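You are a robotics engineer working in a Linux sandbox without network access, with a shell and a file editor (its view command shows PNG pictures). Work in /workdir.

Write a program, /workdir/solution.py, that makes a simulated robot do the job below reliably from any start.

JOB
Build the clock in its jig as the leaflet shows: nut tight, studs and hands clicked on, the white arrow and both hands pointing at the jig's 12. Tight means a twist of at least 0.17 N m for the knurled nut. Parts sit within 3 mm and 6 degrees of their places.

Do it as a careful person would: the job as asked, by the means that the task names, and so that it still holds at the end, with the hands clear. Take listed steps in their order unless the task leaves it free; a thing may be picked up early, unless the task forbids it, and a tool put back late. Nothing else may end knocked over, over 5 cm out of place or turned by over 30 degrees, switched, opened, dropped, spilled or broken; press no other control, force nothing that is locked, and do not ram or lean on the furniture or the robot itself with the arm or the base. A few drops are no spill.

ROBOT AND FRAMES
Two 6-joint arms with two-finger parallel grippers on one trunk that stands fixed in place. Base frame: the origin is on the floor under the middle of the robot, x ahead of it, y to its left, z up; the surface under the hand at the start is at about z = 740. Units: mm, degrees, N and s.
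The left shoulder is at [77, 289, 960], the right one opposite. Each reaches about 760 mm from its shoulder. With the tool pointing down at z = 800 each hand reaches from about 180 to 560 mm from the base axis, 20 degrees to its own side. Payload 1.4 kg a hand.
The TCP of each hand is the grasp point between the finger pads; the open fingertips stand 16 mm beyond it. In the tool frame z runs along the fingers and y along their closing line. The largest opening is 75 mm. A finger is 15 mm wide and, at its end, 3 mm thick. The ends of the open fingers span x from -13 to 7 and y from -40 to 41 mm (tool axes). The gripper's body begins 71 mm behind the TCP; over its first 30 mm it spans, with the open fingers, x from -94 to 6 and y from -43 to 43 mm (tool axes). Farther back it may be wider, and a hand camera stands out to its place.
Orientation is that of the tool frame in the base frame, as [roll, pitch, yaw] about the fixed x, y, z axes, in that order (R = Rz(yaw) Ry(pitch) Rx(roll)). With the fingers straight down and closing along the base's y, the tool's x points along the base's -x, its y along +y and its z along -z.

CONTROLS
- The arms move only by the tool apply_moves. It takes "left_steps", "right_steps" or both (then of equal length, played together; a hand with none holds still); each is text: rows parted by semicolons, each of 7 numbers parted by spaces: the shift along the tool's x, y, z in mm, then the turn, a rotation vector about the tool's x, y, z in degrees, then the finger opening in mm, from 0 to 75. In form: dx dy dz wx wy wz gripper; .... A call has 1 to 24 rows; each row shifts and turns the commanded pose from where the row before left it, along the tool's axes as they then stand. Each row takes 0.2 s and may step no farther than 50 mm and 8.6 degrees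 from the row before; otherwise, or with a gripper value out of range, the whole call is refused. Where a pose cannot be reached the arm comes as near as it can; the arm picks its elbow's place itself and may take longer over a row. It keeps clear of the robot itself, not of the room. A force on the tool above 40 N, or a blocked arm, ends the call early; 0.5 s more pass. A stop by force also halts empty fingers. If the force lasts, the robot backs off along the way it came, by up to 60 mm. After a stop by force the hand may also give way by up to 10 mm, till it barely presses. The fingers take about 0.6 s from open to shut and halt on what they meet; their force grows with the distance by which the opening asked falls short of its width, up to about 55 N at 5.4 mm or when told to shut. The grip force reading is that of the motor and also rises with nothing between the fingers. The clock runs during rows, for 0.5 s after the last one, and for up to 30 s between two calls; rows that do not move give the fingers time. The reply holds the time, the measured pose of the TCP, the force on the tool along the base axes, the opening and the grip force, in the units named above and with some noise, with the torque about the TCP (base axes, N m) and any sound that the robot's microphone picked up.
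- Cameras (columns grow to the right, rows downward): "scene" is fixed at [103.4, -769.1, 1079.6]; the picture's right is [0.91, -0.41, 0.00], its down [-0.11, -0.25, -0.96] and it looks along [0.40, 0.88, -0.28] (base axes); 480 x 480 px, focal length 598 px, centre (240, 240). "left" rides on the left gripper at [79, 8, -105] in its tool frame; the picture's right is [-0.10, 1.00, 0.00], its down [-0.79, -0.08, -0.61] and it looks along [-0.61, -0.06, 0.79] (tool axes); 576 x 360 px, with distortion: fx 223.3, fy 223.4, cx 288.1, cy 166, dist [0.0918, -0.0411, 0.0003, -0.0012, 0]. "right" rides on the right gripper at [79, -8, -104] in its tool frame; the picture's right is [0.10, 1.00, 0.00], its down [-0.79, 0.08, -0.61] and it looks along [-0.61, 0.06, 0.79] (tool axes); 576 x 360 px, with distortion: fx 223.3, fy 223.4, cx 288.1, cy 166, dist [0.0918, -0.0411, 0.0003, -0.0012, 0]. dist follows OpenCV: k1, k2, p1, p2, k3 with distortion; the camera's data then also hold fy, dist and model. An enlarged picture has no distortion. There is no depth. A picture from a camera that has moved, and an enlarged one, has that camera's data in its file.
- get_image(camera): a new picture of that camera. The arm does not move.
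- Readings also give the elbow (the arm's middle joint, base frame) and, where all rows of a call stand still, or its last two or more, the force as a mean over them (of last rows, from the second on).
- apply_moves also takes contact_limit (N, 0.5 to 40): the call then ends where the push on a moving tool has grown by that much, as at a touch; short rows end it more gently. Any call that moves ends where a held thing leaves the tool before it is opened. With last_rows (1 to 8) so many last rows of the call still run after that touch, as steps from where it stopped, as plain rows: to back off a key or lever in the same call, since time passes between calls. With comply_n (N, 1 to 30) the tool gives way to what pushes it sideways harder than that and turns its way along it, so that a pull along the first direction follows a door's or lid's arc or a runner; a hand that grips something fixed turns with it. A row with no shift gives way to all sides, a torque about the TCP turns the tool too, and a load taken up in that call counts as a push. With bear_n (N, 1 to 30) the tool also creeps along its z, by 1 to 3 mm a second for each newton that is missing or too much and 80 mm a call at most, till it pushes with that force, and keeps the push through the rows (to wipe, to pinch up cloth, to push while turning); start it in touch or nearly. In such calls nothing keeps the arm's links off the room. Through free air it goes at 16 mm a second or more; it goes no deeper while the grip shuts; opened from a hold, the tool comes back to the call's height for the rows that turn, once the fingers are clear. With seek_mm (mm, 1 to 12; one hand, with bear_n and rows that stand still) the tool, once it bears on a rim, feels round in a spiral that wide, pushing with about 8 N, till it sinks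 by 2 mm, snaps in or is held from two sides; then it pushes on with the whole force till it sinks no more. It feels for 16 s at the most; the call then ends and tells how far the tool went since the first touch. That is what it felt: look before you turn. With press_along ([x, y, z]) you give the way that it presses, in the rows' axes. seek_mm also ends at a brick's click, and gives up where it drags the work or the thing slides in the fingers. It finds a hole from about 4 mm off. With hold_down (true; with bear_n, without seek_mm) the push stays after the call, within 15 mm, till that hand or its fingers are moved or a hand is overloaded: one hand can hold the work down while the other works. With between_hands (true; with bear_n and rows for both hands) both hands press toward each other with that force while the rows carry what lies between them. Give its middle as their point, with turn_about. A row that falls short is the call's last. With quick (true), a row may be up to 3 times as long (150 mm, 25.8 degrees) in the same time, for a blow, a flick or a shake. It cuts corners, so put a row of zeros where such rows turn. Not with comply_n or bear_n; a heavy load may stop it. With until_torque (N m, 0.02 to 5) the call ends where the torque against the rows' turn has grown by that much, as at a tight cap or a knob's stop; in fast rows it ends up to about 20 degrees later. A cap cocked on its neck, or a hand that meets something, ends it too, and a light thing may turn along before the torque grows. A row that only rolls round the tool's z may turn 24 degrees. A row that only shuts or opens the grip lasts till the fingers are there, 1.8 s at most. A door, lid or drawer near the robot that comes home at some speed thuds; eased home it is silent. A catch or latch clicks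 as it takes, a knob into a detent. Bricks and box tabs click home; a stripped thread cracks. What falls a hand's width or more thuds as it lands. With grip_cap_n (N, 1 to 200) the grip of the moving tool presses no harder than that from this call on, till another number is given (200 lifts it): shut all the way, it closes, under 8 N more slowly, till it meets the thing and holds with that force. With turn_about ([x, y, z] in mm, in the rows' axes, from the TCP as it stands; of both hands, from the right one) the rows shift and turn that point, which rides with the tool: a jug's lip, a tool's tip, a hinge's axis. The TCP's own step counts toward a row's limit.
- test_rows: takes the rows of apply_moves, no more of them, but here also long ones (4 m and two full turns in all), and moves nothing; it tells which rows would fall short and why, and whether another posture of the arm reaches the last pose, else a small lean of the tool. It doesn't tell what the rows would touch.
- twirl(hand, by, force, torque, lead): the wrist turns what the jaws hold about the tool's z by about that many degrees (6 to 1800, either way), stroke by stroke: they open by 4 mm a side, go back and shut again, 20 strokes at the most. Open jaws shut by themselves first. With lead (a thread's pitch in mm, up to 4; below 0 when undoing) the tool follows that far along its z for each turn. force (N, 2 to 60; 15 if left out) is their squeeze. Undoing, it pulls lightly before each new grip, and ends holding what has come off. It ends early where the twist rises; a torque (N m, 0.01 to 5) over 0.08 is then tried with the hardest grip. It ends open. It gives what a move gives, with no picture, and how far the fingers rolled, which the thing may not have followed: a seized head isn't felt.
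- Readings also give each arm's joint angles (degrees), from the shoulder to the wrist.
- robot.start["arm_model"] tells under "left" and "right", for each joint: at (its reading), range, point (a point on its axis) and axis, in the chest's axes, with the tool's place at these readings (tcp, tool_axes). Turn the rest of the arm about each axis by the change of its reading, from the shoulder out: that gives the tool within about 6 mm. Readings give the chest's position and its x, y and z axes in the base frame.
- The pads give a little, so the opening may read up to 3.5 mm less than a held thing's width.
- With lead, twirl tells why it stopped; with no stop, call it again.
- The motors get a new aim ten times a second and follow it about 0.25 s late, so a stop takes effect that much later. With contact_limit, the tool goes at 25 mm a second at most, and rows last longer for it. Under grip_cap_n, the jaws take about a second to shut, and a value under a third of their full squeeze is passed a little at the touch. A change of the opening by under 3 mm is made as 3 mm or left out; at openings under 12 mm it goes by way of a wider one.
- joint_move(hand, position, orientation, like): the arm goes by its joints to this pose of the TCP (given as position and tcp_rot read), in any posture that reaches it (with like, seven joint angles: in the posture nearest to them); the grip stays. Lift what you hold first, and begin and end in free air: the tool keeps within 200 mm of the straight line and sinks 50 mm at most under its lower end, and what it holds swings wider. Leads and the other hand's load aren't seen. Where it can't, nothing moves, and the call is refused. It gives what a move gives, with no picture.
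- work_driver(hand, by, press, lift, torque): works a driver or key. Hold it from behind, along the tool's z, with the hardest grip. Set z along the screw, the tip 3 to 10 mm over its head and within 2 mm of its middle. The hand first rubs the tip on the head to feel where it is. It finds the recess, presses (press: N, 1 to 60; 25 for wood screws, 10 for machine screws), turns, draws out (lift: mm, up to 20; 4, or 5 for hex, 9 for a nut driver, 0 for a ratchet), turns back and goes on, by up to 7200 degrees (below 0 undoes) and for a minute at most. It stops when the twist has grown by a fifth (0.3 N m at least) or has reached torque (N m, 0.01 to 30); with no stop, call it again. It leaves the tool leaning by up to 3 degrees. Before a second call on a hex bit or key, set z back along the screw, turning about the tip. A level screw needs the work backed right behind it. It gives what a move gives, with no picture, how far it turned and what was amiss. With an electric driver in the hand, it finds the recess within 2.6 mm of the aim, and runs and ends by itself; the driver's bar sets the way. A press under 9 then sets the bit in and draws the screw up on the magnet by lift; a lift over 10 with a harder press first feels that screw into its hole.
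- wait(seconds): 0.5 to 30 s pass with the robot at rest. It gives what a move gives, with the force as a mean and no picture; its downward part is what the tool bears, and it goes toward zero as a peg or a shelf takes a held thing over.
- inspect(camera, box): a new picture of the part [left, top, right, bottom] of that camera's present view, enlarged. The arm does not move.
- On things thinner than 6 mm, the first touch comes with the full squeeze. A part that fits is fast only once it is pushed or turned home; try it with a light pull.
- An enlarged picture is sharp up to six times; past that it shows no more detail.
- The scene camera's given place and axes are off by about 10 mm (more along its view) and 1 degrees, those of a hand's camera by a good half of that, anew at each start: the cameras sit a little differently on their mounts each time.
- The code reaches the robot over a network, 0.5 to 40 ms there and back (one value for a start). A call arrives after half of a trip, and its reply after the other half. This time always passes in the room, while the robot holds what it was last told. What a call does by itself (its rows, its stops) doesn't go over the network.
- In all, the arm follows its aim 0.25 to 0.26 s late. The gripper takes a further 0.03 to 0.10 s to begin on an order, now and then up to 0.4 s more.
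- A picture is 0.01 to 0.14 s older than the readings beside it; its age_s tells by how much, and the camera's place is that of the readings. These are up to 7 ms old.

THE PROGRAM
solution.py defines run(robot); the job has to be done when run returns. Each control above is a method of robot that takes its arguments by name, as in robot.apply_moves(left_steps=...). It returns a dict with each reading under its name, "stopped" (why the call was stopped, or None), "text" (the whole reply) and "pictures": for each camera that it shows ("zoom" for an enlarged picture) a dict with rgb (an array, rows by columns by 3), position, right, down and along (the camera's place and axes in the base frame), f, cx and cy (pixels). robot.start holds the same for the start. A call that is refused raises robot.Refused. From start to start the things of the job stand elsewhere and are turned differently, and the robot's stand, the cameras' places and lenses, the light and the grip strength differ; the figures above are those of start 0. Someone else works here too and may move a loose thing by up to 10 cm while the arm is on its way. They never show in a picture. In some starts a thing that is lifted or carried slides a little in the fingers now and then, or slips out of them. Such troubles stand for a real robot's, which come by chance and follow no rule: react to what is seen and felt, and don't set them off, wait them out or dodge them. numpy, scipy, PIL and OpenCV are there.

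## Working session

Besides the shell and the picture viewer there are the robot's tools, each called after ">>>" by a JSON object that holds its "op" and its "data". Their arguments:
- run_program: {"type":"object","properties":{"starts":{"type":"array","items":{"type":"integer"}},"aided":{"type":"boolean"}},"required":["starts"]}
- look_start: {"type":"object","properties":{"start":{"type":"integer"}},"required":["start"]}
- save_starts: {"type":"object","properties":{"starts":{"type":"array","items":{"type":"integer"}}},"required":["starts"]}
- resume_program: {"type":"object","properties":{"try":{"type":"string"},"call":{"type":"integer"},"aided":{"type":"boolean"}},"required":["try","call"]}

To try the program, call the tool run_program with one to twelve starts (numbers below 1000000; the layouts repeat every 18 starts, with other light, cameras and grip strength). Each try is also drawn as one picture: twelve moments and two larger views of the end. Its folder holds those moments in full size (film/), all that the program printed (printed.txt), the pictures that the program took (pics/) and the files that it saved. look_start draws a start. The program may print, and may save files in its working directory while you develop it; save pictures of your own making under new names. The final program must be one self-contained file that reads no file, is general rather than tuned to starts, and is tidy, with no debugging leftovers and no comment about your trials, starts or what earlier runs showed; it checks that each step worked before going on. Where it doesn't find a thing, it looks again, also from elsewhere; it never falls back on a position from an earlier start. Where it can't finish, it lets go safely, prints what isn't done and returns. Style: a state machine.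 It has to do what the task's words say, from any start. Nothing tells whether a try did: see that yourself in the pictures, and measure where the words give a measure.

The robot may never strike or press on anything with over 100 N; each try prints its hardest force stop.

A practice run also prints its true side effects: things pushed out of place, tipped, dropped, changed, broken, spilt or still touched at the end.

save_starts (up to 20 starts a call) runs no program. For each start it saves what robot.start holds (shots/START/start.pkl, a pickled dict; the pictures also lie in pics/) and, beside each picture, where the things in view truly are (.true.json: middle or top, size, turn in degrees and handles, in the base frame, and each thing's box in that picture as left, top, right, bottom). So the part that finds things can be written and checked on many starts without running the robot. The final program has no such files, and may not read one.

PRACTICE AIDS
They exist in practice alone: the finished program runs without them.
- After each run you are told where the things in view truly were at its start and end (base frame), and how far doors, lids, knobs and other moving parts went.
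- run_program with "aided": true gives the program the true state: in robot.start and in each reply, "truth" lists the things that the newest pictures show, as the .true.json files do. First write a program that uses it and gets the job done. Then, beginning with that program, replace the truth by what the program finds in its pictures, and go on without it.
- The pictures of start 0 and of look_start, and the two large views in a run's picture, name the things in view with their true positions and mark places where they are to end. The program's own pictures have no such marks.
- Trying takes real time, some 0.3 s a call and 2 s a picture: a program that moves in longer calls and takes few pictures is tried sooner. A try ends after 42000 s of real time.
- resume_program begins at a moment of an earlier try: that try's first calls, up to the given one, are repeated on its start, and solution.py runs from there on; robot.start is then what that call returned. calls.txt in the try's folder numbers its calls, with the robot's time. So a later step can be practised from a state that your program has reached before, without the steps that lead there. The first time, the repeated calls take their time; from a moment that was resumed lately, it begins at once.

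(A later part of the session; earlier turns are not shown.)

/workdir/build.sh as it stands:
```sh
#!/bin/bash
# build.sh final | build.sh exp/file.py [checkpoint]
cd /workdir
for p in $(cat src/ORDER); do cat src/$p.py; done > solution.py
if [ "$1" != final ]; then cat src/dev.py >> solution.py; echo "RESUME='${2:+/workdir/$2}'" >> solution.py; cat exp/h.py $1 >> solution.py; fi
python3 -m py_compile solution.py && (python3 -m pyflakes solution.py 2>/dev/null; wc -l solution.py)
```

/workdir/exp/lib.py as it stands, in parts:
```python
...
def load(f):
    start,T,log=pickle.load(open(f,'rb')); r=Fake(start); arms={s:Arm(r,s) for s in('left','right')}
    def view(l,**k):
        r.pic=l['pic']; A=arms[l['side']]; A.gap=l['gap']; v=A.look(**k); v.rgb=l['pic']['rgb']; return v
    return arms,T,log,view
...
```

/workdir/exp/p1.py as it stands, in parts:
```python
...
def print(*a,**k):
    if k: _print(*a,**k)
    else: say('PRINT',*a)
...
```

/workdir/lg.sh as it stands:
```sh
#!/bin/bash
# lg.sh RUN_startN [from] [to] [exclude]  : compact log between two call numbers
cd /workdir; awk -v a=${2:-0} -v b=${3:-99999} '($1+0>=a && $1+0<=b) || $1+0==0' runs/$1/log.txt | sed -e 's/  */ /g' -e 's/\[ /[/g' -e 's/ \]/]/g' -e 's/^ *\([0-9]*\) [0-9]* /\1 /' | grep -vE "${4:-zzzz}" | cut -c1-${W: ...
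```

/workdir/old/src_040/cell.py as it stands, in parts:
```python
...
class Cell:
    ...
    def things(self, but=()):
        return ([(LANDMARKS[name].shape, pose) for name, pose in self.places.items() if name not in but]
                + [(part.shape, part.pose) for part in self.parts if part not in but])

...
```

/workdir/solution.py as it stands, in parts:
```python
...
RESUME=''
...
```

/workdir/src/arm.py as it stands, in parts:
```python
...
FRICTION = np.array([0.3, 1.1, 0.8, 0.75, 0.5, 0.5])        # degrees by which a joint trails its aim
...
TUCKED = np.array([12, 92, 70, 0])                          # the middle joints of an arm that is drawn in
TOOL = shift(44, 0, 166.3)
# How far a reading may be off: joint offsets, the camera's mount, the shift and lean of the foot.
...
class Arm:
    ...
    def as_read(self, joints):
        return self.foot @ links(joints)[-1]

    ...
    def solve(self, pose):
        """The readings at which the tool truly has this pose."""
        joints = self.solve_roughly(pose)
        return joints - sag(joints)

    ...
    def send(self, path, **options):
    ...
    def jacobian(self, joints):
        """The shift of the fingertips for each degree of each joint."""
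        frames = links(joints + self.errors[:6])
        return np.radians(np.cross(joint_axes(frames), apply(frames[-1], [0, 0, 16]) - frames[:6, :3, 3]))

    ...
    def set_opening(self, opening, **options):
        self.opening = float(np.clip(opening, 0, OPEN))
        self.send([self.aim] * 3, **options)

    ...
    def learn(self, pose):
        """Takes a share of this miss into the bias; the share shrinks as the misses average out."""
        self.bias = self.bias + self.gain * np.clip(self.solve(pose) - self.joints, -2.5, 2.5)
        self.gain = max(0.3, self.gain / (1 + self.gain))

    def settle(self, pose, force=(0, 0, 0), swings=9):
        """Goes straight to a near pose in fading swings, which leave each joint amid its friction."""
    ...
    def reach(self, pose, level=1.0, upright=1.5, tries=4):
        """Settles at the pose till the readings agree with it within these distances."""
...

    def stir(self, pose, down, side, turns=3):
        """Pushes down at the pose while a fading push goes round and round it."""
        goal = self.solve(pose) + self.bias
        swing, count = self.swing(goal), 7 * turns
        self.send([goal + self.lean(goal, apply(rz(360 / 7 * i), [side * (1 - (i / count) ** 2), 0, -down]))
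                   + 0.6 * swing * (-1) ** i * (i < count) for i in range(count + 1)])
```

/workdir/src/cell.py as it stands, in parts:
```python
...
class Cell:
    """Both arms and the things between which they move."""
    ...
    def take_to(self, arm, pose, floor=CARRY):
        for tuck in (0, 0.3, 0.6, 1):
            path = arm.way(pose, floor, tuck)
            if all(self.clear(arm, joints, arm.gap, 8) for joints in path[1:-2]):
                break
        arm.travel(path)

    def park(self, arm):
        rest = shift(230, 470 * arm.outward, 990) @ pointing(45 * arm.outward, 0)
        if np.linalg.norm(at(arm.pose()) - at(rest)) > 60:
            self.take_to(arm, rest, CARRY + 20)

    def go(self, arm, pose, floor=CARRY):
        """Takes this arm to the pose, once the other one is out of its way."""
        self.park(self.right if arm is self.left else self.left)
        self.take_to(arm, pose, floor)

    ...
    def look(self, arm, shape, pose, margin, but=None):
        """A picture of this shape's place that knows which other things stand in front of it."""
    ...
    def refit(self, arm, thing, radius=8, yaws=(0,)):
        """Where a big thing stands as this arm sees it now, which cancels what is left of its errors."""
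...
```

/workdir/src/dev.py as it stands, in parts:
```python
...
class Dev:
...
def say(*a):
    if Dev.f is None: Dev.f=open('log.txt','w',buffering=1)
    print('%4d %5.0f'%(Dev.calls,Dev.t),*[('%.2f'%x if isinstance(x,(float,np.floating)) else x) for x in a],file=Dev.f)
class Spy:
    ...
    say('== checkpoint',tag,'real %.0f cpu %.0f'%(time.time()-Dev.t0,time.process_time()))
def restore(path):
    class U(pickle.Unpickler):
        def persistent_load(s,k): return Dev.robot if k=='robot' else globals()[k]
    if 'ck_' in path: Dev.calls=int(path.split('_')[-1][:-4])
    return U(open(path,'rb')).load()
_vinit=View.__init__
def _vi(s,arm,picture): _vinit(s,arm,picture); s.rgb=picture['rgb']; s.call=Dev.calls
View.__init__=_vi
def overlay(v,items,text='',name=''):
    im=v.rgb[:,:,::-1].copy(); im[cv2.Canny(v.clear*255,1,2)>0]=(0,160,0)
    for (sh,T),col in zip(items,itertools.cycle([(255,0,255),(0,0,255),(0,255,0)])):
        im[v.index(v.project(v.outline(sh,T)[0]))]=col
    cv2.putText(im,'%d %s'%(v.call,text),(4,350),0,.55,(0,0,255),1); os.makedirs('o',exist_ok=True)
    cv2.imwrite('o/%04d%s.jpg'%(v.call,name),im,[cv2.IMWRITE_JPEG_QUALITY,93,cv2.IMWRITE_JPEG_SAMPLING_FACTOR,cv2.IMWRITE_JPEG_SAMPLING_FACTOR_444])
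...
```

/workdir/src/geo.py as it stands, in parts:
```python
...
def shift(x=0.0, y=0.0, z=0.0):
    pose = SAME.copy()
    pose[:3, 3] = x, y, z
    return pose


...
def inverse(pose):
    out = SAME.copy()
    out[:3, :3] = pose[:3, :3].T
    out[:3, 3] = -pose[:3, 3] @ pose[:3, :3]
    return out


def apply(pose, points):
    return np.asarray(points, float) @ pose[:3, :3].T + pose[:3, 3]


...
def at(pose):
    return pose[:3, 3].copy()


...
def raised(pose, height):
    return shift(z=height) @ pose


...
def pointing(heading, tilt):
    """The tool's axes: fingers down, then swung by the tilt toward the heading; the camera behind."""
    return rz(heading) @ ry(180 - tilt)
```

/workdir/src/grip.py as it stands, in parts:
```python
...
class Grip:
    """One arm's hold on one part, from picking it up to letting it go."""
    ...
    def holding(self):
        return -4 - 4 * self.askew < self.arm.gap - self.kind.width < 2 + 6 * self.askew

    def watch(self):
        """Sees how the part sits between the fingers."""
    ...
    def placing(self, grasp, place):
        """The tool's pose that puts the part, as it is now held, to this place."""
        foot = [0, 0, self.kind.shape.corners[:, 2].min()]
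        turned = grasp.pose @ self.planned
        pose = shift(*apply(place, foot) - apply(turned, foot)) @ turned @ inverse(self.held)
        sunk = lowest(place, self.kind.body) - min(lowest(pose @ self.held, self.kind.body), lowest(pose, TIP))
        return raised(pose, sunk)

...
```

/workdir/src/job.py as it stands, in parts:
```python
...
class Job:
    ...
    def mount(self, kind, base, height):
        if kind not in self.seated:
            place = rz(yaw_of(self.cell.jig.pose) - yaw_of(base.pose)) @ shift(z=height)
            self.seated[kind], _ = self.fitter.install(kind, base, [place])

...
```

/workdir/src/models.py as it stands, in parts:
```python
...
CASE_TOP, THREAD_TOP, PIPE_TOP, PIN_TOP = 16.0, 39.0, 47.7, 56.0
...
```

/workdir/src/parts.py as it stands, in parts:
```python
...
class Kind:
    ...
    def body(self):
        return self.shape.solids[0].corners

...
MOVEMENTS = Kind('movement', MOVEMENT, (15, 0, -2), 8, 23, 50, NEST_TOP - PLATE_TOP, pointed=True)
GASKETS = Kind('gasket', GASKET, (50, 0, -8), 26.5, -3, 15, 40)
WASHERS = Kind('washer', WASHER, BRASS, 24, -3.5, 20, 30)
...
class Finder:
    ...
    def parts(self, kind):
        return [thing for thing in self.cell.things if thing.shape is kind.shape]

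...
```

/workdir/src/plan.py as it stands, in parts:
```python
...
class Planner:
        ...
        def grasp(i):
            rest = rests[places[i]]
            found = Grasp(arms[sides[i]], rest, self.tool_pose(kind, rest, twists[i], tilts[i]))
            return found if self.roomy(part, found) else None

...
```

View /workdir/view/a.png

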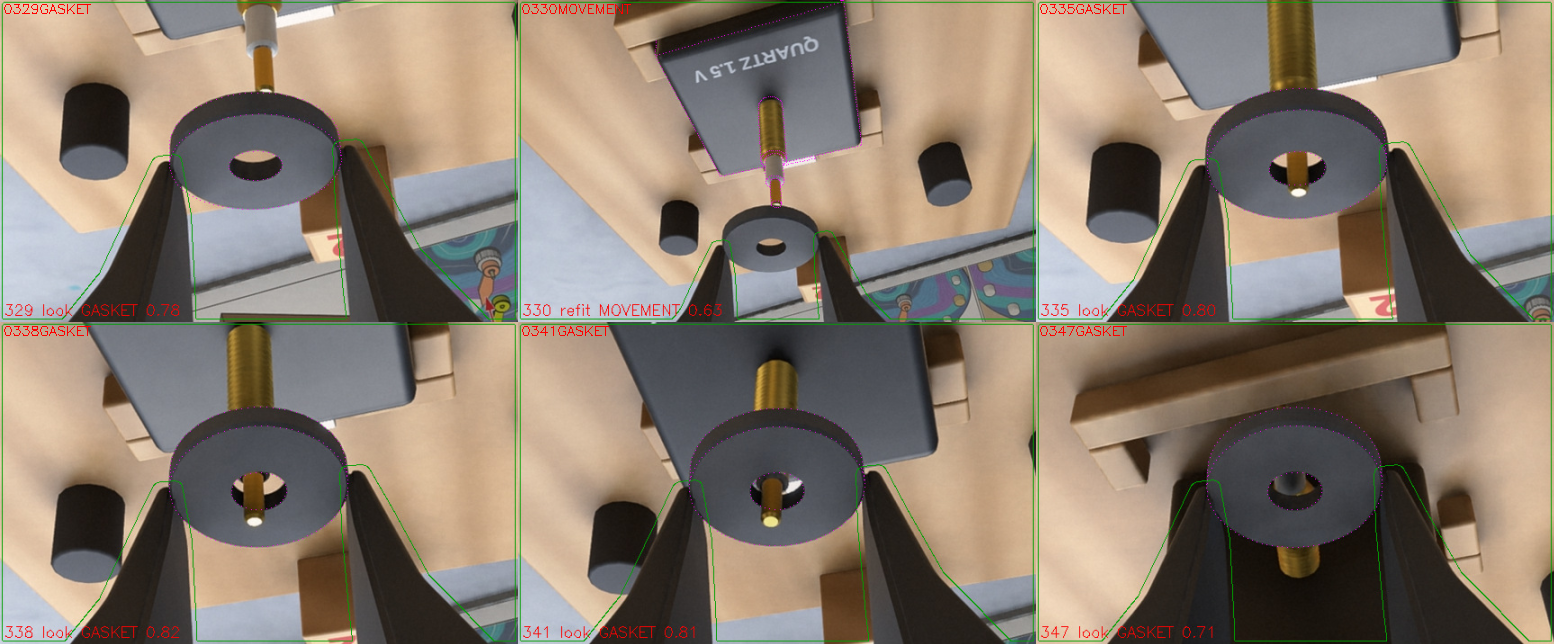

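```bash
cd /workdir
cat > exp/q1.py <<'EOF'
def run(robot):
    spy=Spy(robot); cell=Cell(spy); a=cell.left; cell.park(cell.right); D=[]
    S=np.eye(6)[1]
    for r,t in ((330,0),(450,10),(560,25)):
        pose=shift(60+r*.94,300-r*.34,850)@pointing(-10,t)
        cell.take_to(a,raised(pose,30))
        for rep in range(6):
            goal=a.solve(pose); R=a.jacobian(goal); hover=a.pose(goal+S*10/R[1,2])
            for i in range(3):
                a.settle(hover); a.learn(hover); m=(a.joints-goal)@R; z=m[2]; m-=R[1]*m[2]/R[1,2]
                say('poise',r,m[:2],'z %.1f'%z,'err',a.joints-a.solve(hover),'bias',a.bias)
            j0=a.joints.copy(); base=a.aim.copy(); base[1]=j0[1]+a.bias[1]
            if rep<2:
                zs=[]
                for k in range(11):
                    a.send([base+S*(.6+.2*k)]); zs.append((a.joints-j0)[1]-(.6+.2*k))
                say('steps lag',np.array(zs),'drift',a.joints-j0)
            else:
                n=(4,4,10,10)[rep-2]
                a.send([base+S*(.6+1.6*k/n) for k in range(n+1)]); d=a.joints-j0
                a.send([a.aim]*2); say('ramp',n,'lag %.2f'%(d[1]-2.2),'drift',d,'after',a.joints-j0-d)
EOF
./build.sh exp/q1.py
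```

```text
1971 solution.py
```

>>> {"op": "run_program", "data": {"starts": [2]}}

```text
start 2: the program ran to its end; ended at 257 s after 152 calls; force stops 0; side effects: none; picture: runs/044_start2/film.png
truly, at the start (base frame, mm): clock jig middle [618.0, 190.0, 764.0], turned -90.0 degrees; clock movement middle [643.0, -68.0, 777.0], turned 95.0 degrees; rubber gasket middle [501.0, -222.0, 759.0], turned -89.0 degrees; poured clock face middle [565.0, 448.0, 782.0], turned -63.0 degrees; brass washer middle [436.0, -224.0, 758.0], turned -89.0 degrees; knurled nut middle [618.0, -127.0, 754.0], turned -92.0 degrees; quarter stud middle [384.0, 54.0, 748.0], turned 173.0 degrees; hour stud middle [460.0, -79.0, 759.0], turned -89.0 degrees; hour stud middle [541.0, -120.0, 755.0], turned -26.0 degrees; quarter stud middle [376.0, -180.0, 748.0], turned 94.0 degrees; hour stud middle [577.0, 53.0, 746.0], turned 90.0 degrees; hour stud middle [378.0, -85.0, 746.0], turned 168.0 degrees; quarter stud middle [461.0, -123.0, 759.0], turned -89.0 degrees; hour stud middle [506.0, -166.0, 759.0], turned -89.0 degrees; hour stud middle [532.0, 40.0, 746.0], turned 98.0 degrees; quarter stud middle [504.0, -78.0, 759.0], turned -89.0 degrees
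truly, at the end (base frame, mm): clock jig middle [618.0, 190.0, 764.0], turned -90.0 degrees; clock movement middle [643.0, -68.0, 777.0], turned 95.0 degrees; rubber gasket middle [501.0, -222.0, 759.0], turned -89.0 degrees; poured clock face middle [565.0, 448.0, 782.0], turned -63.0 degrees; brass washer middle [436.0, -224.0, 758.0], turned -89.0 degrees; knurled nut middle [618.0, -127.0, 754.0], turned -92.0 degrees; quarter stud middle [384.0, 54.0, 748.0], turned 173.0 degrees; hour stud middle [460.0, -79.0, 759.0], turned -89.0 degrees; hour stud middle [541.0, -120.0, 755.0], turned -26.0 degrees; quarter stud middle [376.0, -180.0, 748.0], turned 94.0 degrees; hour stud middle [577.0, 53.0, 746.0], turned 90.0 degrees; hour stud middle [378.0, -85.0, 746.0], turned 168.0 degrees; quarter stud middle [461.0, -123.0, 759.0], turned -89.0 degrees; hour stud middle [506.0, -166.0, 759.0], turned -89.0 degrees; hour stud middle [532.0, 40.0, 746.0], turned 98.0 degrees; quarter stud middle [504.0, -78.0, 759.0], turned -89.0 degrees
```

```bash
cd /workdir && ./lg.sh 044_start2 | sed 's/ bias.*//' | cut -d' ' -f2-
```

```text
poise 330 [-1.92 1.15] z 9.5 err [0.07 -0.13 0.36 0.06 -0.04 -0.12]
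poise 330 [0.79 -1.65] z 9.4 err [-0.1 0.24 -0.24 -0.06 0.21 -0.09]
poise 330 [0.36 -0.03] z 10.2 err [-0.14 0.12 -0.23 0.14 -0.28 -0.03]
steps lag [-0.52 -0.69 -0.36 -0.56 -0.75 -0.68 -0.67 -0.39 -0.59 -0.78 -0.49] drift [0.02 2.11 0.04 -0.04 0.12 0.01]
poise 330 [-0.73 1.22] z 9.7 err [0.16 -0.11 0.25 -0.06 0.04 0.17]
poise 330 [0.75 -0.48] z 9.7 err [-0.02 0.09 -0.07 -0.13 -0. -0.12]
poise 330 [-0.17 0.17] z 8.9 err [-0.02 0.18 0.03 -0.02 -0.05 0.09]
steps lag [-0.56 -0.75 -0.8 -0.27 -0.46 -0.66 -0.94 -0.71 -0.81 -0.61 -0.52] drift [0.18 2.08 -0.14 0.09 -0.09 0.08]
poise 330 [0.88 -0.66] z 9.4 err [0.03 0.2 -0.18 -0.07 0.22 0.24]
poise 330 [0.45 0.21] z 9.6 err [0.05 0.09 -0.03 -0.07 0.02 0.16]
poise 330 [0.15 1.] z 9.5 err [0.16 0.08 0.03 -0.02 0.04 0.27]
ramp 4 lag -0.61 drift [-0.15 1.59 -0.1 0.03 -0.08 -0.06] after [-0. -0.02 0.03 -0.01 -0. -0.]
poise 330 [-0.28 0.47] z 9.8 err [0.02 0.14 -0.12 0.18 -0.05 0.13]
poise 330 [0.82 -0.63] z 10.9 err [-0.06 0.11 -0.41 0.19 0. 0.05]
poise 330 [1.07 -0.53] z 9.0 err [-0.08 0.27 -0.16 -0.12 -0.08 0.03]
ramp 4 lag -1.06 drift [0.12 1.14 0.11 0.05 0.1 0.01] after [0. 0. 0. 0. 0. 0.]
poise 330 [-0.56 -0.65] z 9.9 err [-0.11 -0.05 0.11 -0.07 0.01 -0.2]
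poise 330 [0.89 -0.17] z 8.7 err [-0.03 0.12 0.13 -0.35 -0.1 -0.02]
poise 330 [-0.13 -0.18] z 9.7 err [-0.04 -0.19 0.33 -0.35 -0.02 -0.03]
ramp 10 lag -0.61 drift [0.03 1.59 -0.15 0.17 0.04 -0.08] after [-0.01 0.01 -0.01 0. -0. -0.01]
poise 330 [0.8 -1.53] z 9.1 err [-0.17 0.27 -0.2 -0.09 0. -0.26]
poise 330 [-0.47 -0.18] z 10.8 err [0.02 -0.09 -0.06 0.12 0.11 -0.08]
poise 330 [0.03 0.37] z 8.9 err [0.02 0.21 -0.01 -0. -0.05 0.13]
ramp 10 lag -0.71 drift [-0.12 1.49 -0.04 0.06 0.03 -0.03] after [0. 0. 0. 0. 0. 0.]
poise 450 [-0.26 -1.14] z 7.6 err [-0.11 0.28 0.07 -0.11 0.05 -0.14]
poise 450 [0.05 0.84] z 11.6 err [0.04 0.07 -0.49 0.49 -0.15 0.02]
poise 450 [-1.45 0.87] z 10.1 err [0.07 -0.24 0.39 -0.01 0.07 0.04]
steps lag [-0.48 -0.75 -0.73 -0.91 -0.98 -0.66 -0.85 -1.04 -0.4 -0.61 -0.77] drift [0.03 1.83 -0.74 0.44 -0.04 -0.02]
poise 450 [0.15 1.23] z 10.6 err [0.13 0.14 -0.37 0.39 0.01 0.2]
poise 450 [1.14 0.37] z 8.5 err [0.19 0.24 -0.08 -0.15 0.28 0.16]
poise 450 [-0.91 1.2] z 8.9 err [0.1 0.08 0.11 0.16 0.03 0.16]
steps lag [-0.72 -0.67 -0.66 -0.88 -0.98 -1.26 -0.63 -0.86 -1.1 -1.33 -0.97] drift [0.01 1.63 -0.06 -0.05 -0.05 -0.04]
poise 450 [-0.38 0.79] z 8.6 err [0.02 0.03 0.27 -0.13 -0.12 0.09]
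poise 450 [-0.01 1.1] z 9.9 err [0.08 0.23 -0.37 0.41 -0.07 0.24]
poise 450 [-0.62 0.57] z 11.5 err [0.05 -0.22 0.04 0.12 0.05 0.13]
ramp 4 lag -1.01 drift [0.08 1.19 -0.14 -0.05 0.08 0.05] after [0. 0. 0. 0. 0. 0.]
poise 450 [2.67 -1.45] z 9.2 err [-0.02 0.45 -0.6 -0.12 0.1 0.06]
poise 450 [-0.02 -0.85] z 11.8 err [-0.18 -0.14 -0.17 0.09 -0.2 0.]
poise 450 [-0.54 0.27] z 9.8 err [-0.01 -0.07 0.17 -0.04 -0.06 -0.04]
ramp 4 lag -1.32 drift [-0.07 0.88 0.17 -0.14 0.06 -0.] after [0.01 -0.01 0.01 -0.01 0. 0.01]
poise 450 [-0.44 0.19] z 11.4 err [-0.04 -0.35 0.29 -0.18 -0.12 -0.05]
poise 450 [0.02 -0.31] z 8.4 err [0.01 -0.07 0.49 -0.5 0.12 -0.01]
poise 450 [-0.84 -0.52] z 10.3 err [-0.08 -0.2 0.28 -0.13 0. -0.1]
ramp 10 lag -1.09 drift [0.05 1.11 -0.01 0.11 0.01 0.] after [0. 0.02 -0.04 0.02 0. 0.]
poise 450 [0.09 0.36] z 9.7 err [0.03 0.07 -0.04 0.04 -0.08 -0.1]
poise 450 [0.76 0.52] z 8.7 err [0.15 0.27 -0.19 0.04 0.21 0.22]
poise 450 [-1.01 0.55] z 11.4 err [0.07 -0.33 0.25 0.01 0.11 -0.05]
ramp 10 lag -1.07 drift [-0.08 1.13 -0.22 0.21 -0.01 -0.02] after [0. 0. 0. 0. 0. 0.]
poise 560 [-0.65 -0.19] z 5.4 err [-0.04 0.2 0.53 -0.3 0.01 0.03]
poise 560 [-0.04 0.31] z 11.4 err [-0.01 -0.02 -0.29 0.24 -0.1 0.01]
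poise 560 [0.55 -1.24] z 12.1 err [-0.03 0.38 -1.19 0.69 0.23 0.08]
steps lag [-0.63 -0.95 -0.58 -0.95 -0.69 -0.77 -0.65 -0.85 -0.78 -1. -1.1] drift [0.02 1.5 0.61 -0.28 -0.05 -0.04]
poise 560 [-2.08 -1.31] z 12.0 err [-0.15 -0.42 0.32 0.11 0.1 -0.21]
poise 560 [-0.38 0.06] z 7.9 err [0.01 0.1 0.21 -0.09 0.05 -0.]
poise 560 [-1.94 1.03] z 8.1 err [-0.01 -0.21 0.69 -0.03 -0.12 -0.03]
steps lag [-0.51 -0.76 -0.66 -0.97 -1.14 -1.54 -1.09 -1.28 -0.72 -1.29 -1.43] drift [-0.03 1.17 0.78 -0.53 0.01 0.03]
poise 560 [0.63 0.92] z 9.7 err [0.17 0.11 -0.15 0.03 0.28 0.34]
poise 560 [-0.97 -0.8] z 8.7 err [-0.1 -0.3 0.83 -0.51 -0.02 -0.26]
poise 560 [-0.74 0.51] z 8.3 err [0.01 -0.04 0.38 -0.1 -0.05 -0.]
ramp 4 lag -1.60 drift [-0.04 0.6 0.57 -0.56 0.02 -0.] after [0.03 0.17 -0.21 0.14 -0.01 -0.07]
poise 560 [0.32 -0.56] z 11.8 err [-0.07 0.09 -0.55 0.31 -0.14 -0.22]
poise 560 [-1.15 -0.8] z 11.1 err [-0.07 -0.58 0.9 -0.52 0.15 -0.03]
poise 560 [-0.3 0.29] z 11.9 err [-0.07 -0.2 -0.02 0.1 -0.29 -0.13]
ramp 4 lag -1.31 drift [0.13 0.89 0.21 -0.22 0.21 0.04] after [-0.08 0.02 -0.02 0.01 -0.09 0.01]
poise 560 [-0.41 0.5] z 5.2 err [0.03 0.19 0.6 -0.35 -0. 0.]
poise 560 [-0.11 0.51] z 10.0 err [0.03 -0.02 0.01 0.04 -0.03 0.12]
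poise 560 [0.46 -0.55] z 9.6 err [-0.01 0.27 -0.44 0.19 0.06 -0.09]
ramp 10 lag -1.25 drift [-0.05 0.95 0.01 0.07 -0.11 -0.04] after [0. 0. 0.04 -0.04 0. 0.]
poise 560 [1.58 0.76] z 8.3 err [0.17 0.58 -0.75 0.28 0.16 0.07]
poise 560 [0.74 -0.07] z 17.2 err [-0.01 -0.47 -0.52 0.22 -0.12 -0.11]
poise 560 [0.85 0.25] z 7.8 err [0.07 0.53 -0.58 0.27 0.08 0.06]
ramp 10 lag -0.99 drift [0.03 1.21 0.71 -0.07 -0.1 0.06] after [-0.07 0.19 -0.37 0.18 -0.03 -0.07]
```

```bash
cd /workdir && cat > exp/q1.py <<'EOF'
def run(robot):
    spy=Spy(robot); cell=Cell(spy); a=cell.left; cell.park(cell.right); D=[]
    S=np.eye(6)[1]
    def rec(tag):
        jp=a.joints.copy(); rp=Dev.last; jr=np.array(rp['left_joint angles']); a.look(at(a.pose()),50); pic=Dev.last['pictures']['zoom']
        D.append((tag,r,jp,jr,a.joints.copy(),a.aim.copy(),a.bias.copy(),rp['left_position'],rp['left_tcp_rot'],{k:v for k,v in pic.items() if k!='rgb'}))
    for r,t in ((330,0),(450,10),(560,25)):
        pose=shift(60+r*.94,300-r*.34,850)@pointing(-10,t)
        cell.take_to(a,raised(pose,30))
        goal=a.solve(pose); R=a.jacobian(goal); hover=a.pose(goal+S*10/R[1,2])
        for rep in range(5):
            for i in range(2): a.settle(hover); rec('settle')
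            base=a.aim.copy()
            a.send([base+S*(.6+1.6*k/4) for k in range(5)]); rec('ramp')
    pickle.dump(D,open('d.pkl','wb'))
EOF
./build.sh exp/q1.py
```

```text
1965 solution.py
```

>>> {"op": "run_program", "data": {"starts": [2]}}

```text
start 2: the program ran to its end; ended at 130 s after 98 calls; force stops 0; side effects: none; picture: runs/045_start2/film.png
truly, at the start (base frame, mm): clock jig middle [618.0, 190.0, 764.0], turned -90.0 degrees; clock movement middle [643.0, -68.0, 777.0], turned 95.0 degrees; rubber gasket middle [501.0, -222.0, 759.0], turned -89.0 degrees; poured clock face middle [565.0, 448.0, 782.0], turned -63.0 degrees; brass washer middle [436.0, -224.0, 758.0], turned -89.0 degrees; knurled nut middle [618.0, -127.0, 754.0], turned -92.0 degrees; quarter stud middle [384.0, 54.0, 748.0], turned 173.0 degrees; hour stud middle [460.0, -79.0, 759.0], turned -89.0 degrees; hour stud middle [541.0, -120.0, 755.0], turned -26.0 degrees; quarter stud middle [376.0, -180.0, 748.0], turned 94.0 degrees; hour stud middle [577.0, 53.0, 746.0], turned 90.0 degrees; hour stud middle [378.0, -85.0, 746.0], turned 168.0 degrees; quarter stud middle [461.0, -123.0, 759.0], turned -89.0 degrees; hour stud middle [506.0, -166.0, 759.0], turned -89.0 degrees; hour stud middle [532.0, 40.0, 746.0], turned 98.0 degrees; quarter stud middle [504.0, -78.0, 759.0], turned -89.0 degrees
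truly, at the end (base frame, mm): clock jig middle [618.0, 190.0, 764.0], turned -90.0 degrees; clock movement middle [643.0, -68.0, 777.0], turned 95.0 degrees; rubber gasket middle [501.0, -222.0, 759.0], turned -89.0 degrees; poured clock face middle [565.0, 448.0, 782.0], turned -63.0 degrees; brass washer middle [436.0, -224.0, 758.0], turned -89.0 degrees; knurled nut middle [618.0, -127.0, 754.0], turned -92.0 degrees; quarter stud middle [384.0, 54.0, 748.0], turned 173.0 degrees; hour stud middle [460.0, -79.0, 759.0], turned -89.0 degrees; hour stud middle [541.0, -120.0, 755.0], turned -26.0 degrees; quarter stud middle [376.0, -180.0, 748.0], turned 94.0 degrees; hour stud middle [577.0, 53.0, 746.0], turned 90.0 degrees; hour stud middle [378.0, -85.0, 746.0], turned 168.0 degrees; quarter stud middle [461.0, -123.0, 759.0], turned -89.0 degrees; hour stud middle [506.0, -166.0, 759.0], turned -89.0 degrees; hour stud middle [532.0, 40.0, 746.0], turned 98.0 degrees; quarter stud middle [504.0, -78.0, 759.0], turned -89.0 degrees
```

```bash
cd /workdir && python3 - <<'EOF'
import pickle,numpy as np
np.set_printoptions(precision=2,suppress=True,linewidth=200)
D=pickle.load(open('runs/045_start2/d.pkl','rb'))
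print(D[0][2],D[0][3],D[0][7:])
for r in (330,450,560):
    d=[x for x in D if x[1]==r]
    jp,jr,jc,aim=[np.array([x[i] for x in d]) for i in (2,3,4,5)]
    print(r,'pose-cam sd',(jp-jc).std(0))
    print(jp[0],jr[0])
    J=jr[:,[0,1,3,4,5,6]]
    for s in (1,-1): print(' sign',s,'pose-read',(jp-s*J).std(0),'cam-read',(jc-s*J).std(0))
    m=np.array([x[0]=='settle' for x in d]); print(' settle sd: pose',jp[m].std(0),'read',J[m].std(0),'cam',jc[m].std(0),'mean',(jc-aim)[m].mean(0))
    print(' ramp drift read',(J[2::3]-J[1::3]).T.tolist().__repr__()[:0]); print((J[2::3]-J[1::3]))
EOF
```

```text
[-18.9   25.7  100.09  52.08  -0.02  -8.79] [ 18.9  25.7   0.  100.1  52.1  90.    8.7] ([373.6, 185.6, 861.5], [-179.7, 2.1, 169.9], {'position': array([292.9, 208.1, 963.4]), 'right': array([0.27, 0.96, 0.  ]), 'down': array([ 0.74, -0.21,  0.64]), 'along': array([ 0.62, -0.17, -0.77]), 'f': 953.4, 'cx': 283.7, 'cy': 183.6, 'age_s': 0.025})
330 pose-cam sd [0.04 0.04 0.05 0.03 0.03 0.04]
[-18.9   25.7  100.09  52.08  -0.02  -8.79] [ 18.9  25.7   0.  100.1  52.1  90.    8.7]
 sign 1 pose-read [0.16 0.04 0.05 0.05 0.19 0.18] cam-read [0.16 0.03 0.05 0.03 0.18 0.18]
 sign -1 pose-read [0.04 1.25 0.45 0.37 0.05 0.04] cam-read [0.04 1.26 0.45 0.36 0.03 0.03]
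 settle sd: pose [0.05 0.17 0.25 0.22 0.09 0.08] read [0.07 0.19 0.23 0.18 0.11 0.09] cam [0.06 0.19 0.24 0.2  0.09 0.08] mean [-0.07  0.33 -0.07  0.13 -0.11 -0.09]
 ramp drift read 
[[ 0.1  1.6 -0.1  0.1  0.   0. ]
 [-0.2  1.2 -0.1  0.1 -0.1  0. ]
 [-0.1  1.2  0.   0.1 -0.1  0. ]
 [ 0.   0.9  0.2  0.  -0.1  0. ]
 [ 0.   1.3  0.1  0.  -0.1 -0.1]]
450 pose-cam sd [0.02 0.04 0.07 0.05 0.02 0.03]
[-19.6   42.69  71.29  53.82  -1.66  -9.48] [19.6 42.6  0.  71.4 53.7 91.6  9.5]
 sign 1 pose-read [0.18 0.05 0.07 0.07 0.15 0.14] cam-read [0.18 0.05 0.07 0.04 0.16 0.16]
 sign -1 pose-read [0.04 1.19 0.51 0.41 0.03 0.04] cam-read [0.03 1.21 0.53 0.44 0.02 0.03]
 settle sd: pose [0.07 0.18 0.27 0.21 0.09 0.06] read [0.09 0.21 0.26 0.22 0.09 0.07] cam [0.08 0.2  0.27 0.22 0.09 0.08] mean [ 0.01  0.19 -0.08  0.18  0.04  0.1 ]
 ramp drift read 
[[ 0.2  1.   0.   0.   0.1  0. ]
 [ 0.1  1.2  0.1 -0.2  0.   0.1]
 [ 0.1  0.9  0.5 -0.3  0.1  0. ]
 [-0.1  1.7 -0.4  0.3 -0.2 -0.1]
 [-0.1  1.3  0.1  0.   0.   0. ]]
560 pose-cam sd [0.03 0.09 0.18 0.12 0.03 0.04]
[-20.43  57.54  46.94  48.65  -4.44  -9.48] [20.5 57.6  0.  46.7 48.8 94.5  9.5]
 sign 1 pose-read [0.19 0.07 0.14 0.09 0.28 0.24] cam-read [0.17 0.06 0.1  0.05 0.28 0.22]
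 sign -1 pose-read [0.04 1.29 0.87 0.6  0.03 0.04] cam-read [0.04 1.24 0.76 0.53 0.03 0.03]
 settle sd: pose [0.09 0.22 0.46 0.36 0.15 0.13] read [0.09 0.19 0.41 0.32 0.16 0.1 ] cam [0.08 0.18 0.37 0.29 0.14 0.1 ] mean [-0.11  0.37 -0.09  0.15 -0.06 -0.1 ]
 ramp drift read 
[[-0.1  1.1 -0.5  0.5  0.1 -0.1]
 [ 0.   1.8  0.2 -0.3  0.   0. ]
 [ 0.1  1.   0.  -0.3  0.1  0.1]
 [ 0.1  1.  -0.4  0.1  0.   0. ]
 [ 0.   1.1 -0.8  0.5 -0.1  0. ]]
```

```bash
cd /workdir
python3 - <<'EOF'
p='/workdir/src/arm.py'; s=open(p).read()
s=s.replace('''    def stir(self, pose''','''    def arc_over(self, pose, height):
        """The pose that high over this one from which the shoulder alone lowers the tool into it."""
        joints = self.solve(pose)
        return self.pose(joints + SHOULDER * height / self.jacobian(joints)[1, 2])

    def lower(self, height):
        """Sinks to that height, or onto what is in the way, while all joints but the shoulder stick."""
        turn = (height - self.pose()[2, 3]) / self.jacobian(self.joints)[1, 2]
        turn += (self.joints + self.bias + FRICTION - self.aim)[1]
        self.send([self.aim + SHOULDER * part for part in np.linspace(0, turn, 2 + int(abs(turn) / 0.5))[1:]])

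    def stir(self, pose''')
s=s.replace("TOOL = shift(44","SHOULDER = np.eye(6)[1]\nTOOL = shift(44")
open(p,'w').write(s)
p='/workdir/src/dev.py'; s=open(p).read()
s=s.replace("def restore(path):\n","""def restore(path):
    if not path.endswith('.pkl'):
        import glob
        st=Dev.robot.start; best=[]
        for lg in glob.glob(path+'*/log.txt'):
            for l in open(lg):
                if '== checkpoint' in l and abs(float(l.split()[1])-st['t'])<12:
                    f=os.path.dirname(lg)+'/ck_%s.pkl'%l.split()[0]; c=restore(f).cell
                    best.append((sum(np.linalg.norm(at(a.as_read(a.joints))-st[a.side+'_position']) for a in c.arms),f))
        path=min(best)[1]; say('resuming',min(best))
""")
open(p,'w').write(s)
EOF
cat exp/p1.py > exp/q2.py; cat >> exp/q2.py <<'EOF'
def tr(arm,name):
    Dev.robot.get_image(camera=arm.side)
    return [(t['centre'],t.get('tilt')) for t in Dev.last.get('truth',[]) if name in t['name']]
class Next(Exception): pass
def insert(self,grasp):
    arm,base,cell=self.arm,grasp.rest.base,self.cell
    place=inverse(base.pose)@grasp.rest.pose; entry=PIN_TOP-place[2,3]
    cell.go(arm,raised(grasp.pose,entry+25))
    for rep in range(4):
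        arm.reach(raised(grasp.pose,entry+12),tries=1); self.watch()
        goal=shift(*at(cell.refit(arm,base)@place)-at(grasp.pose@self.held))@grasp.pose
        arm.reach(arm.arc_over(raised(goal,entry-5),12),.8,3,2)
        arm.lower(goal[2,3]+entry-6); st(arm,'LANDED',raised(goal,entry-5))
        if arm.pose()[2,3]>goal[2,3]+entry-3: arm.lower(goal[2,3]+entry-7); st(arm,'LANDED',raised(goal,entry-5))
        arm.set_opening(self.kind.opening); t=tr(arm,self.kind.name); say('RESULT',self.kind.name,t,'seat',goal[2,3].round())
        overlay(arm.look(apply(base.pose,[0,0,35]),80),[],'res','res')
        if rep==3 or not t: break
        z=max(0,t[0][0][2]-self.kind.body[:,2].mean()-(base.pose@place)[2,3])
        if z<5: arm.reach(arm.arc_over(raised(goal,3),6),tries=1); arm.lower(goal[2,3]-4)
        else: arm.reach(raised(goal,z))
        arm.set_opening(0,grip_cap_n=20)
        if not self.holding(): arm.set_opening(40); break
        for h in np.arange(z+12,entry+8,10): arm.settle(raised(goal,h),swings=5)
        say('RESULT lifted',tr(arm,'movement'),arm.gap)
    arm.load=None; arm.settle(raised(arm.pose(),40),swings=3); self.part.seated=True
    raise Next
Grip.insert=insert
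def run(robot):
    spy=Spy(robot); job=Dev.job=restore(RESUME)
    for kind,h in ((GASKETS,16),(WASHERS,20)):
        try: job.mount(kind,job.seated[MOVEMENTS],h)
        except Next: job.cell.things.remove(job.fitter.finder.parts(kind)[0])
        except Exception: say(traceback.format_exc()); break
EOF
./build.sh exp/q2.py runs/043
```

```text
2057 solution.py
```

>>> {"op": "resume_program", "data": {"try": "043_start0", "call": 379, "aided": true}}

```text
start 0: the program ran to its end; ended at 543 s after 100 calls; force stops 0; side effects: none; picture: runs/046_start0/film.png
truly, at the start (base frame, mm): clock jig middle [518.0, 140.0, 764.0], turned -90.0 degrees; clock movement middle [444.0, -337.0, 772.0], turned 74.0 degrees; rubber gasket middle [413.0, -263.0, 759.0], turned -90.0 degrees; poured clock face middle [497.0, 480.0, 782.0], turned -72.0 degrees; brass washer middle [348.0, -262.0, 758.0], turned -90.0 degrees; knurled nut middle [593.0, -168.0, 754.0], turned 44.0 degrees; quarter stud middle [289.0, -68.0, 748.0], turned 93.0 degrees; hour stud middle [377.0, -119.0, 759.0], turned -90.0 degrees; hour stud middle [420.0, -163.0, 759.0], turned -90.0 degrees; quarter stud middle [273.0, -215.0, 748.0], turned -90.0 degrees; hour stud middle [405.0, 12.0, 746.0], turned -23.0 degrees; hour stud middle [281.0, -110.0, 746.0], turned -115.0 degrees; quarter stud middle [376.0, -163.0, 759.0], turned -90.0 degrees; hour stud middle [457.0, -185.0, 755.0], turned -107.0 degrees; hour stud middle [398.0, -35.0, 748.0], turned 133.0 degrees; quarter stud middle [453.0, -126.0, 757.0], turned -123.0 degrees
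truly, at the end (base frame, mm): clock jig middle [518.0, 140.0, 764.0], turned -90.0 degrees; clock movement middle [516.0, 141.0, 790.0], turned -90.0 degrees; rubber gasket middle [508.0, 141.0, 780.0], turned -80.0 degrees; poured clock face middle [497.0, 480.0, 782.0], turned -72.0 degrees; brass washer middle [508.0, 140.0, 783.0], turned -63.0 degrees; knurled nut middle [593.0, -168.0, 754.0], turned 44.0 degrees; quarter stud middle [289.0, -68.0, 748.0], turned 93.0 degrees; hour stud middle [376.0, -119.0, 759.0], turned -90.0 degrees; hour stud middle [420.0, -163.0, 759.0], turned -90.0 degrees; quarter stud middle [273.0, -215.0, 748.0], turned -90.0 degrees; hour stud middle [405.0, 12.0, 746.0], turned -23.0 degrees; hour stud middle [281.0, -110.0, 746.0], turned -115.0 degrees; quarter stud middle [376.0, -163.0, 759.0], turned -90.0 degrees; hour stud middle [457.0, -186.0, 755.0], turned -110.0 degrees; hour stud middle [398.0, -35.0, 748.0], turned 133.0 degrees; quarter stud middle [453.0, -127.0, 757.0], turned -123.0 degrees
```

```bash
cd /workdir; ./lg.sh 046_start0 | grep -E "resum|LANDED|RESULT|PRINT|rror|>>|held|File"
```

```text
379 resuming (np.float64(0.5356262071594134), '/workdir/runs/043_start0/ck_379.pkl')
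393 held vs plan [-2.2 -0.1 -0.9] [-0. 0. -0.]
397 LANDED r [0.2 0.1 1.9] F [-2.8 -2.6 0.5] gap 25.1
399 RESULT gasket [([507.0, 141.0, 799.0], 23)] seat 789.00
406 RESULT lifted [([515.0, 140.0, 790.0], 0)] 26.60
408 held vs plan [-2.6 -0.4 -0.8] [-0. 0. 0.]
412 LANDED r [-0.4 0.3 0.] F [-0.3 0.2 1.3] gap 26.6
414 RESULT gasket [([507.0, 140.0, 798.0], 18)] seat 789.00
423 RESULT lifted [([515.0, 140.0, 790.0], 0)] 26.20
425 held vs plan [-3.1 -0.1 -0.7] [-0. -0. 0.1]
429 LANDED r [0. 0.7 3.2] F [0.6 0. 0.6] gap 26.2
430 LANDED r [-0.1 0.8 3.] F [-0.5 0.4 1.] gap 26.2
432 RESULT gasket [([507.0, 140.0, 780.0], 0)] seat 789.00
441 RESULT lifted [([515.0, 140.0, 790.0], 0)] 26.30
443 held vs plan [-3.5 -0.1 -0.9] [0. -0.1 0.1]
446 LANDED r [0.9 1.6 5.2] F [0.8 0. 0.8] gap 26.3
447 LANDED r [0.8 1.6 5.] F [0.1 -0.2 1.6] gap 26.3
449 RESULT gasket [([507.0, 140.0, 780.0], 0)] seat 789.00
468 held vs plan [1. -0.3 0.8] [0.2 -0.1 -0.2]
471 LANDED l [-1.3 0.1 -2.] F [-0.6 -1. 0.9] gap 23.2
473 RESULT washer [([507.0, 139.0, 783.0], 0)] seat 795.00
```

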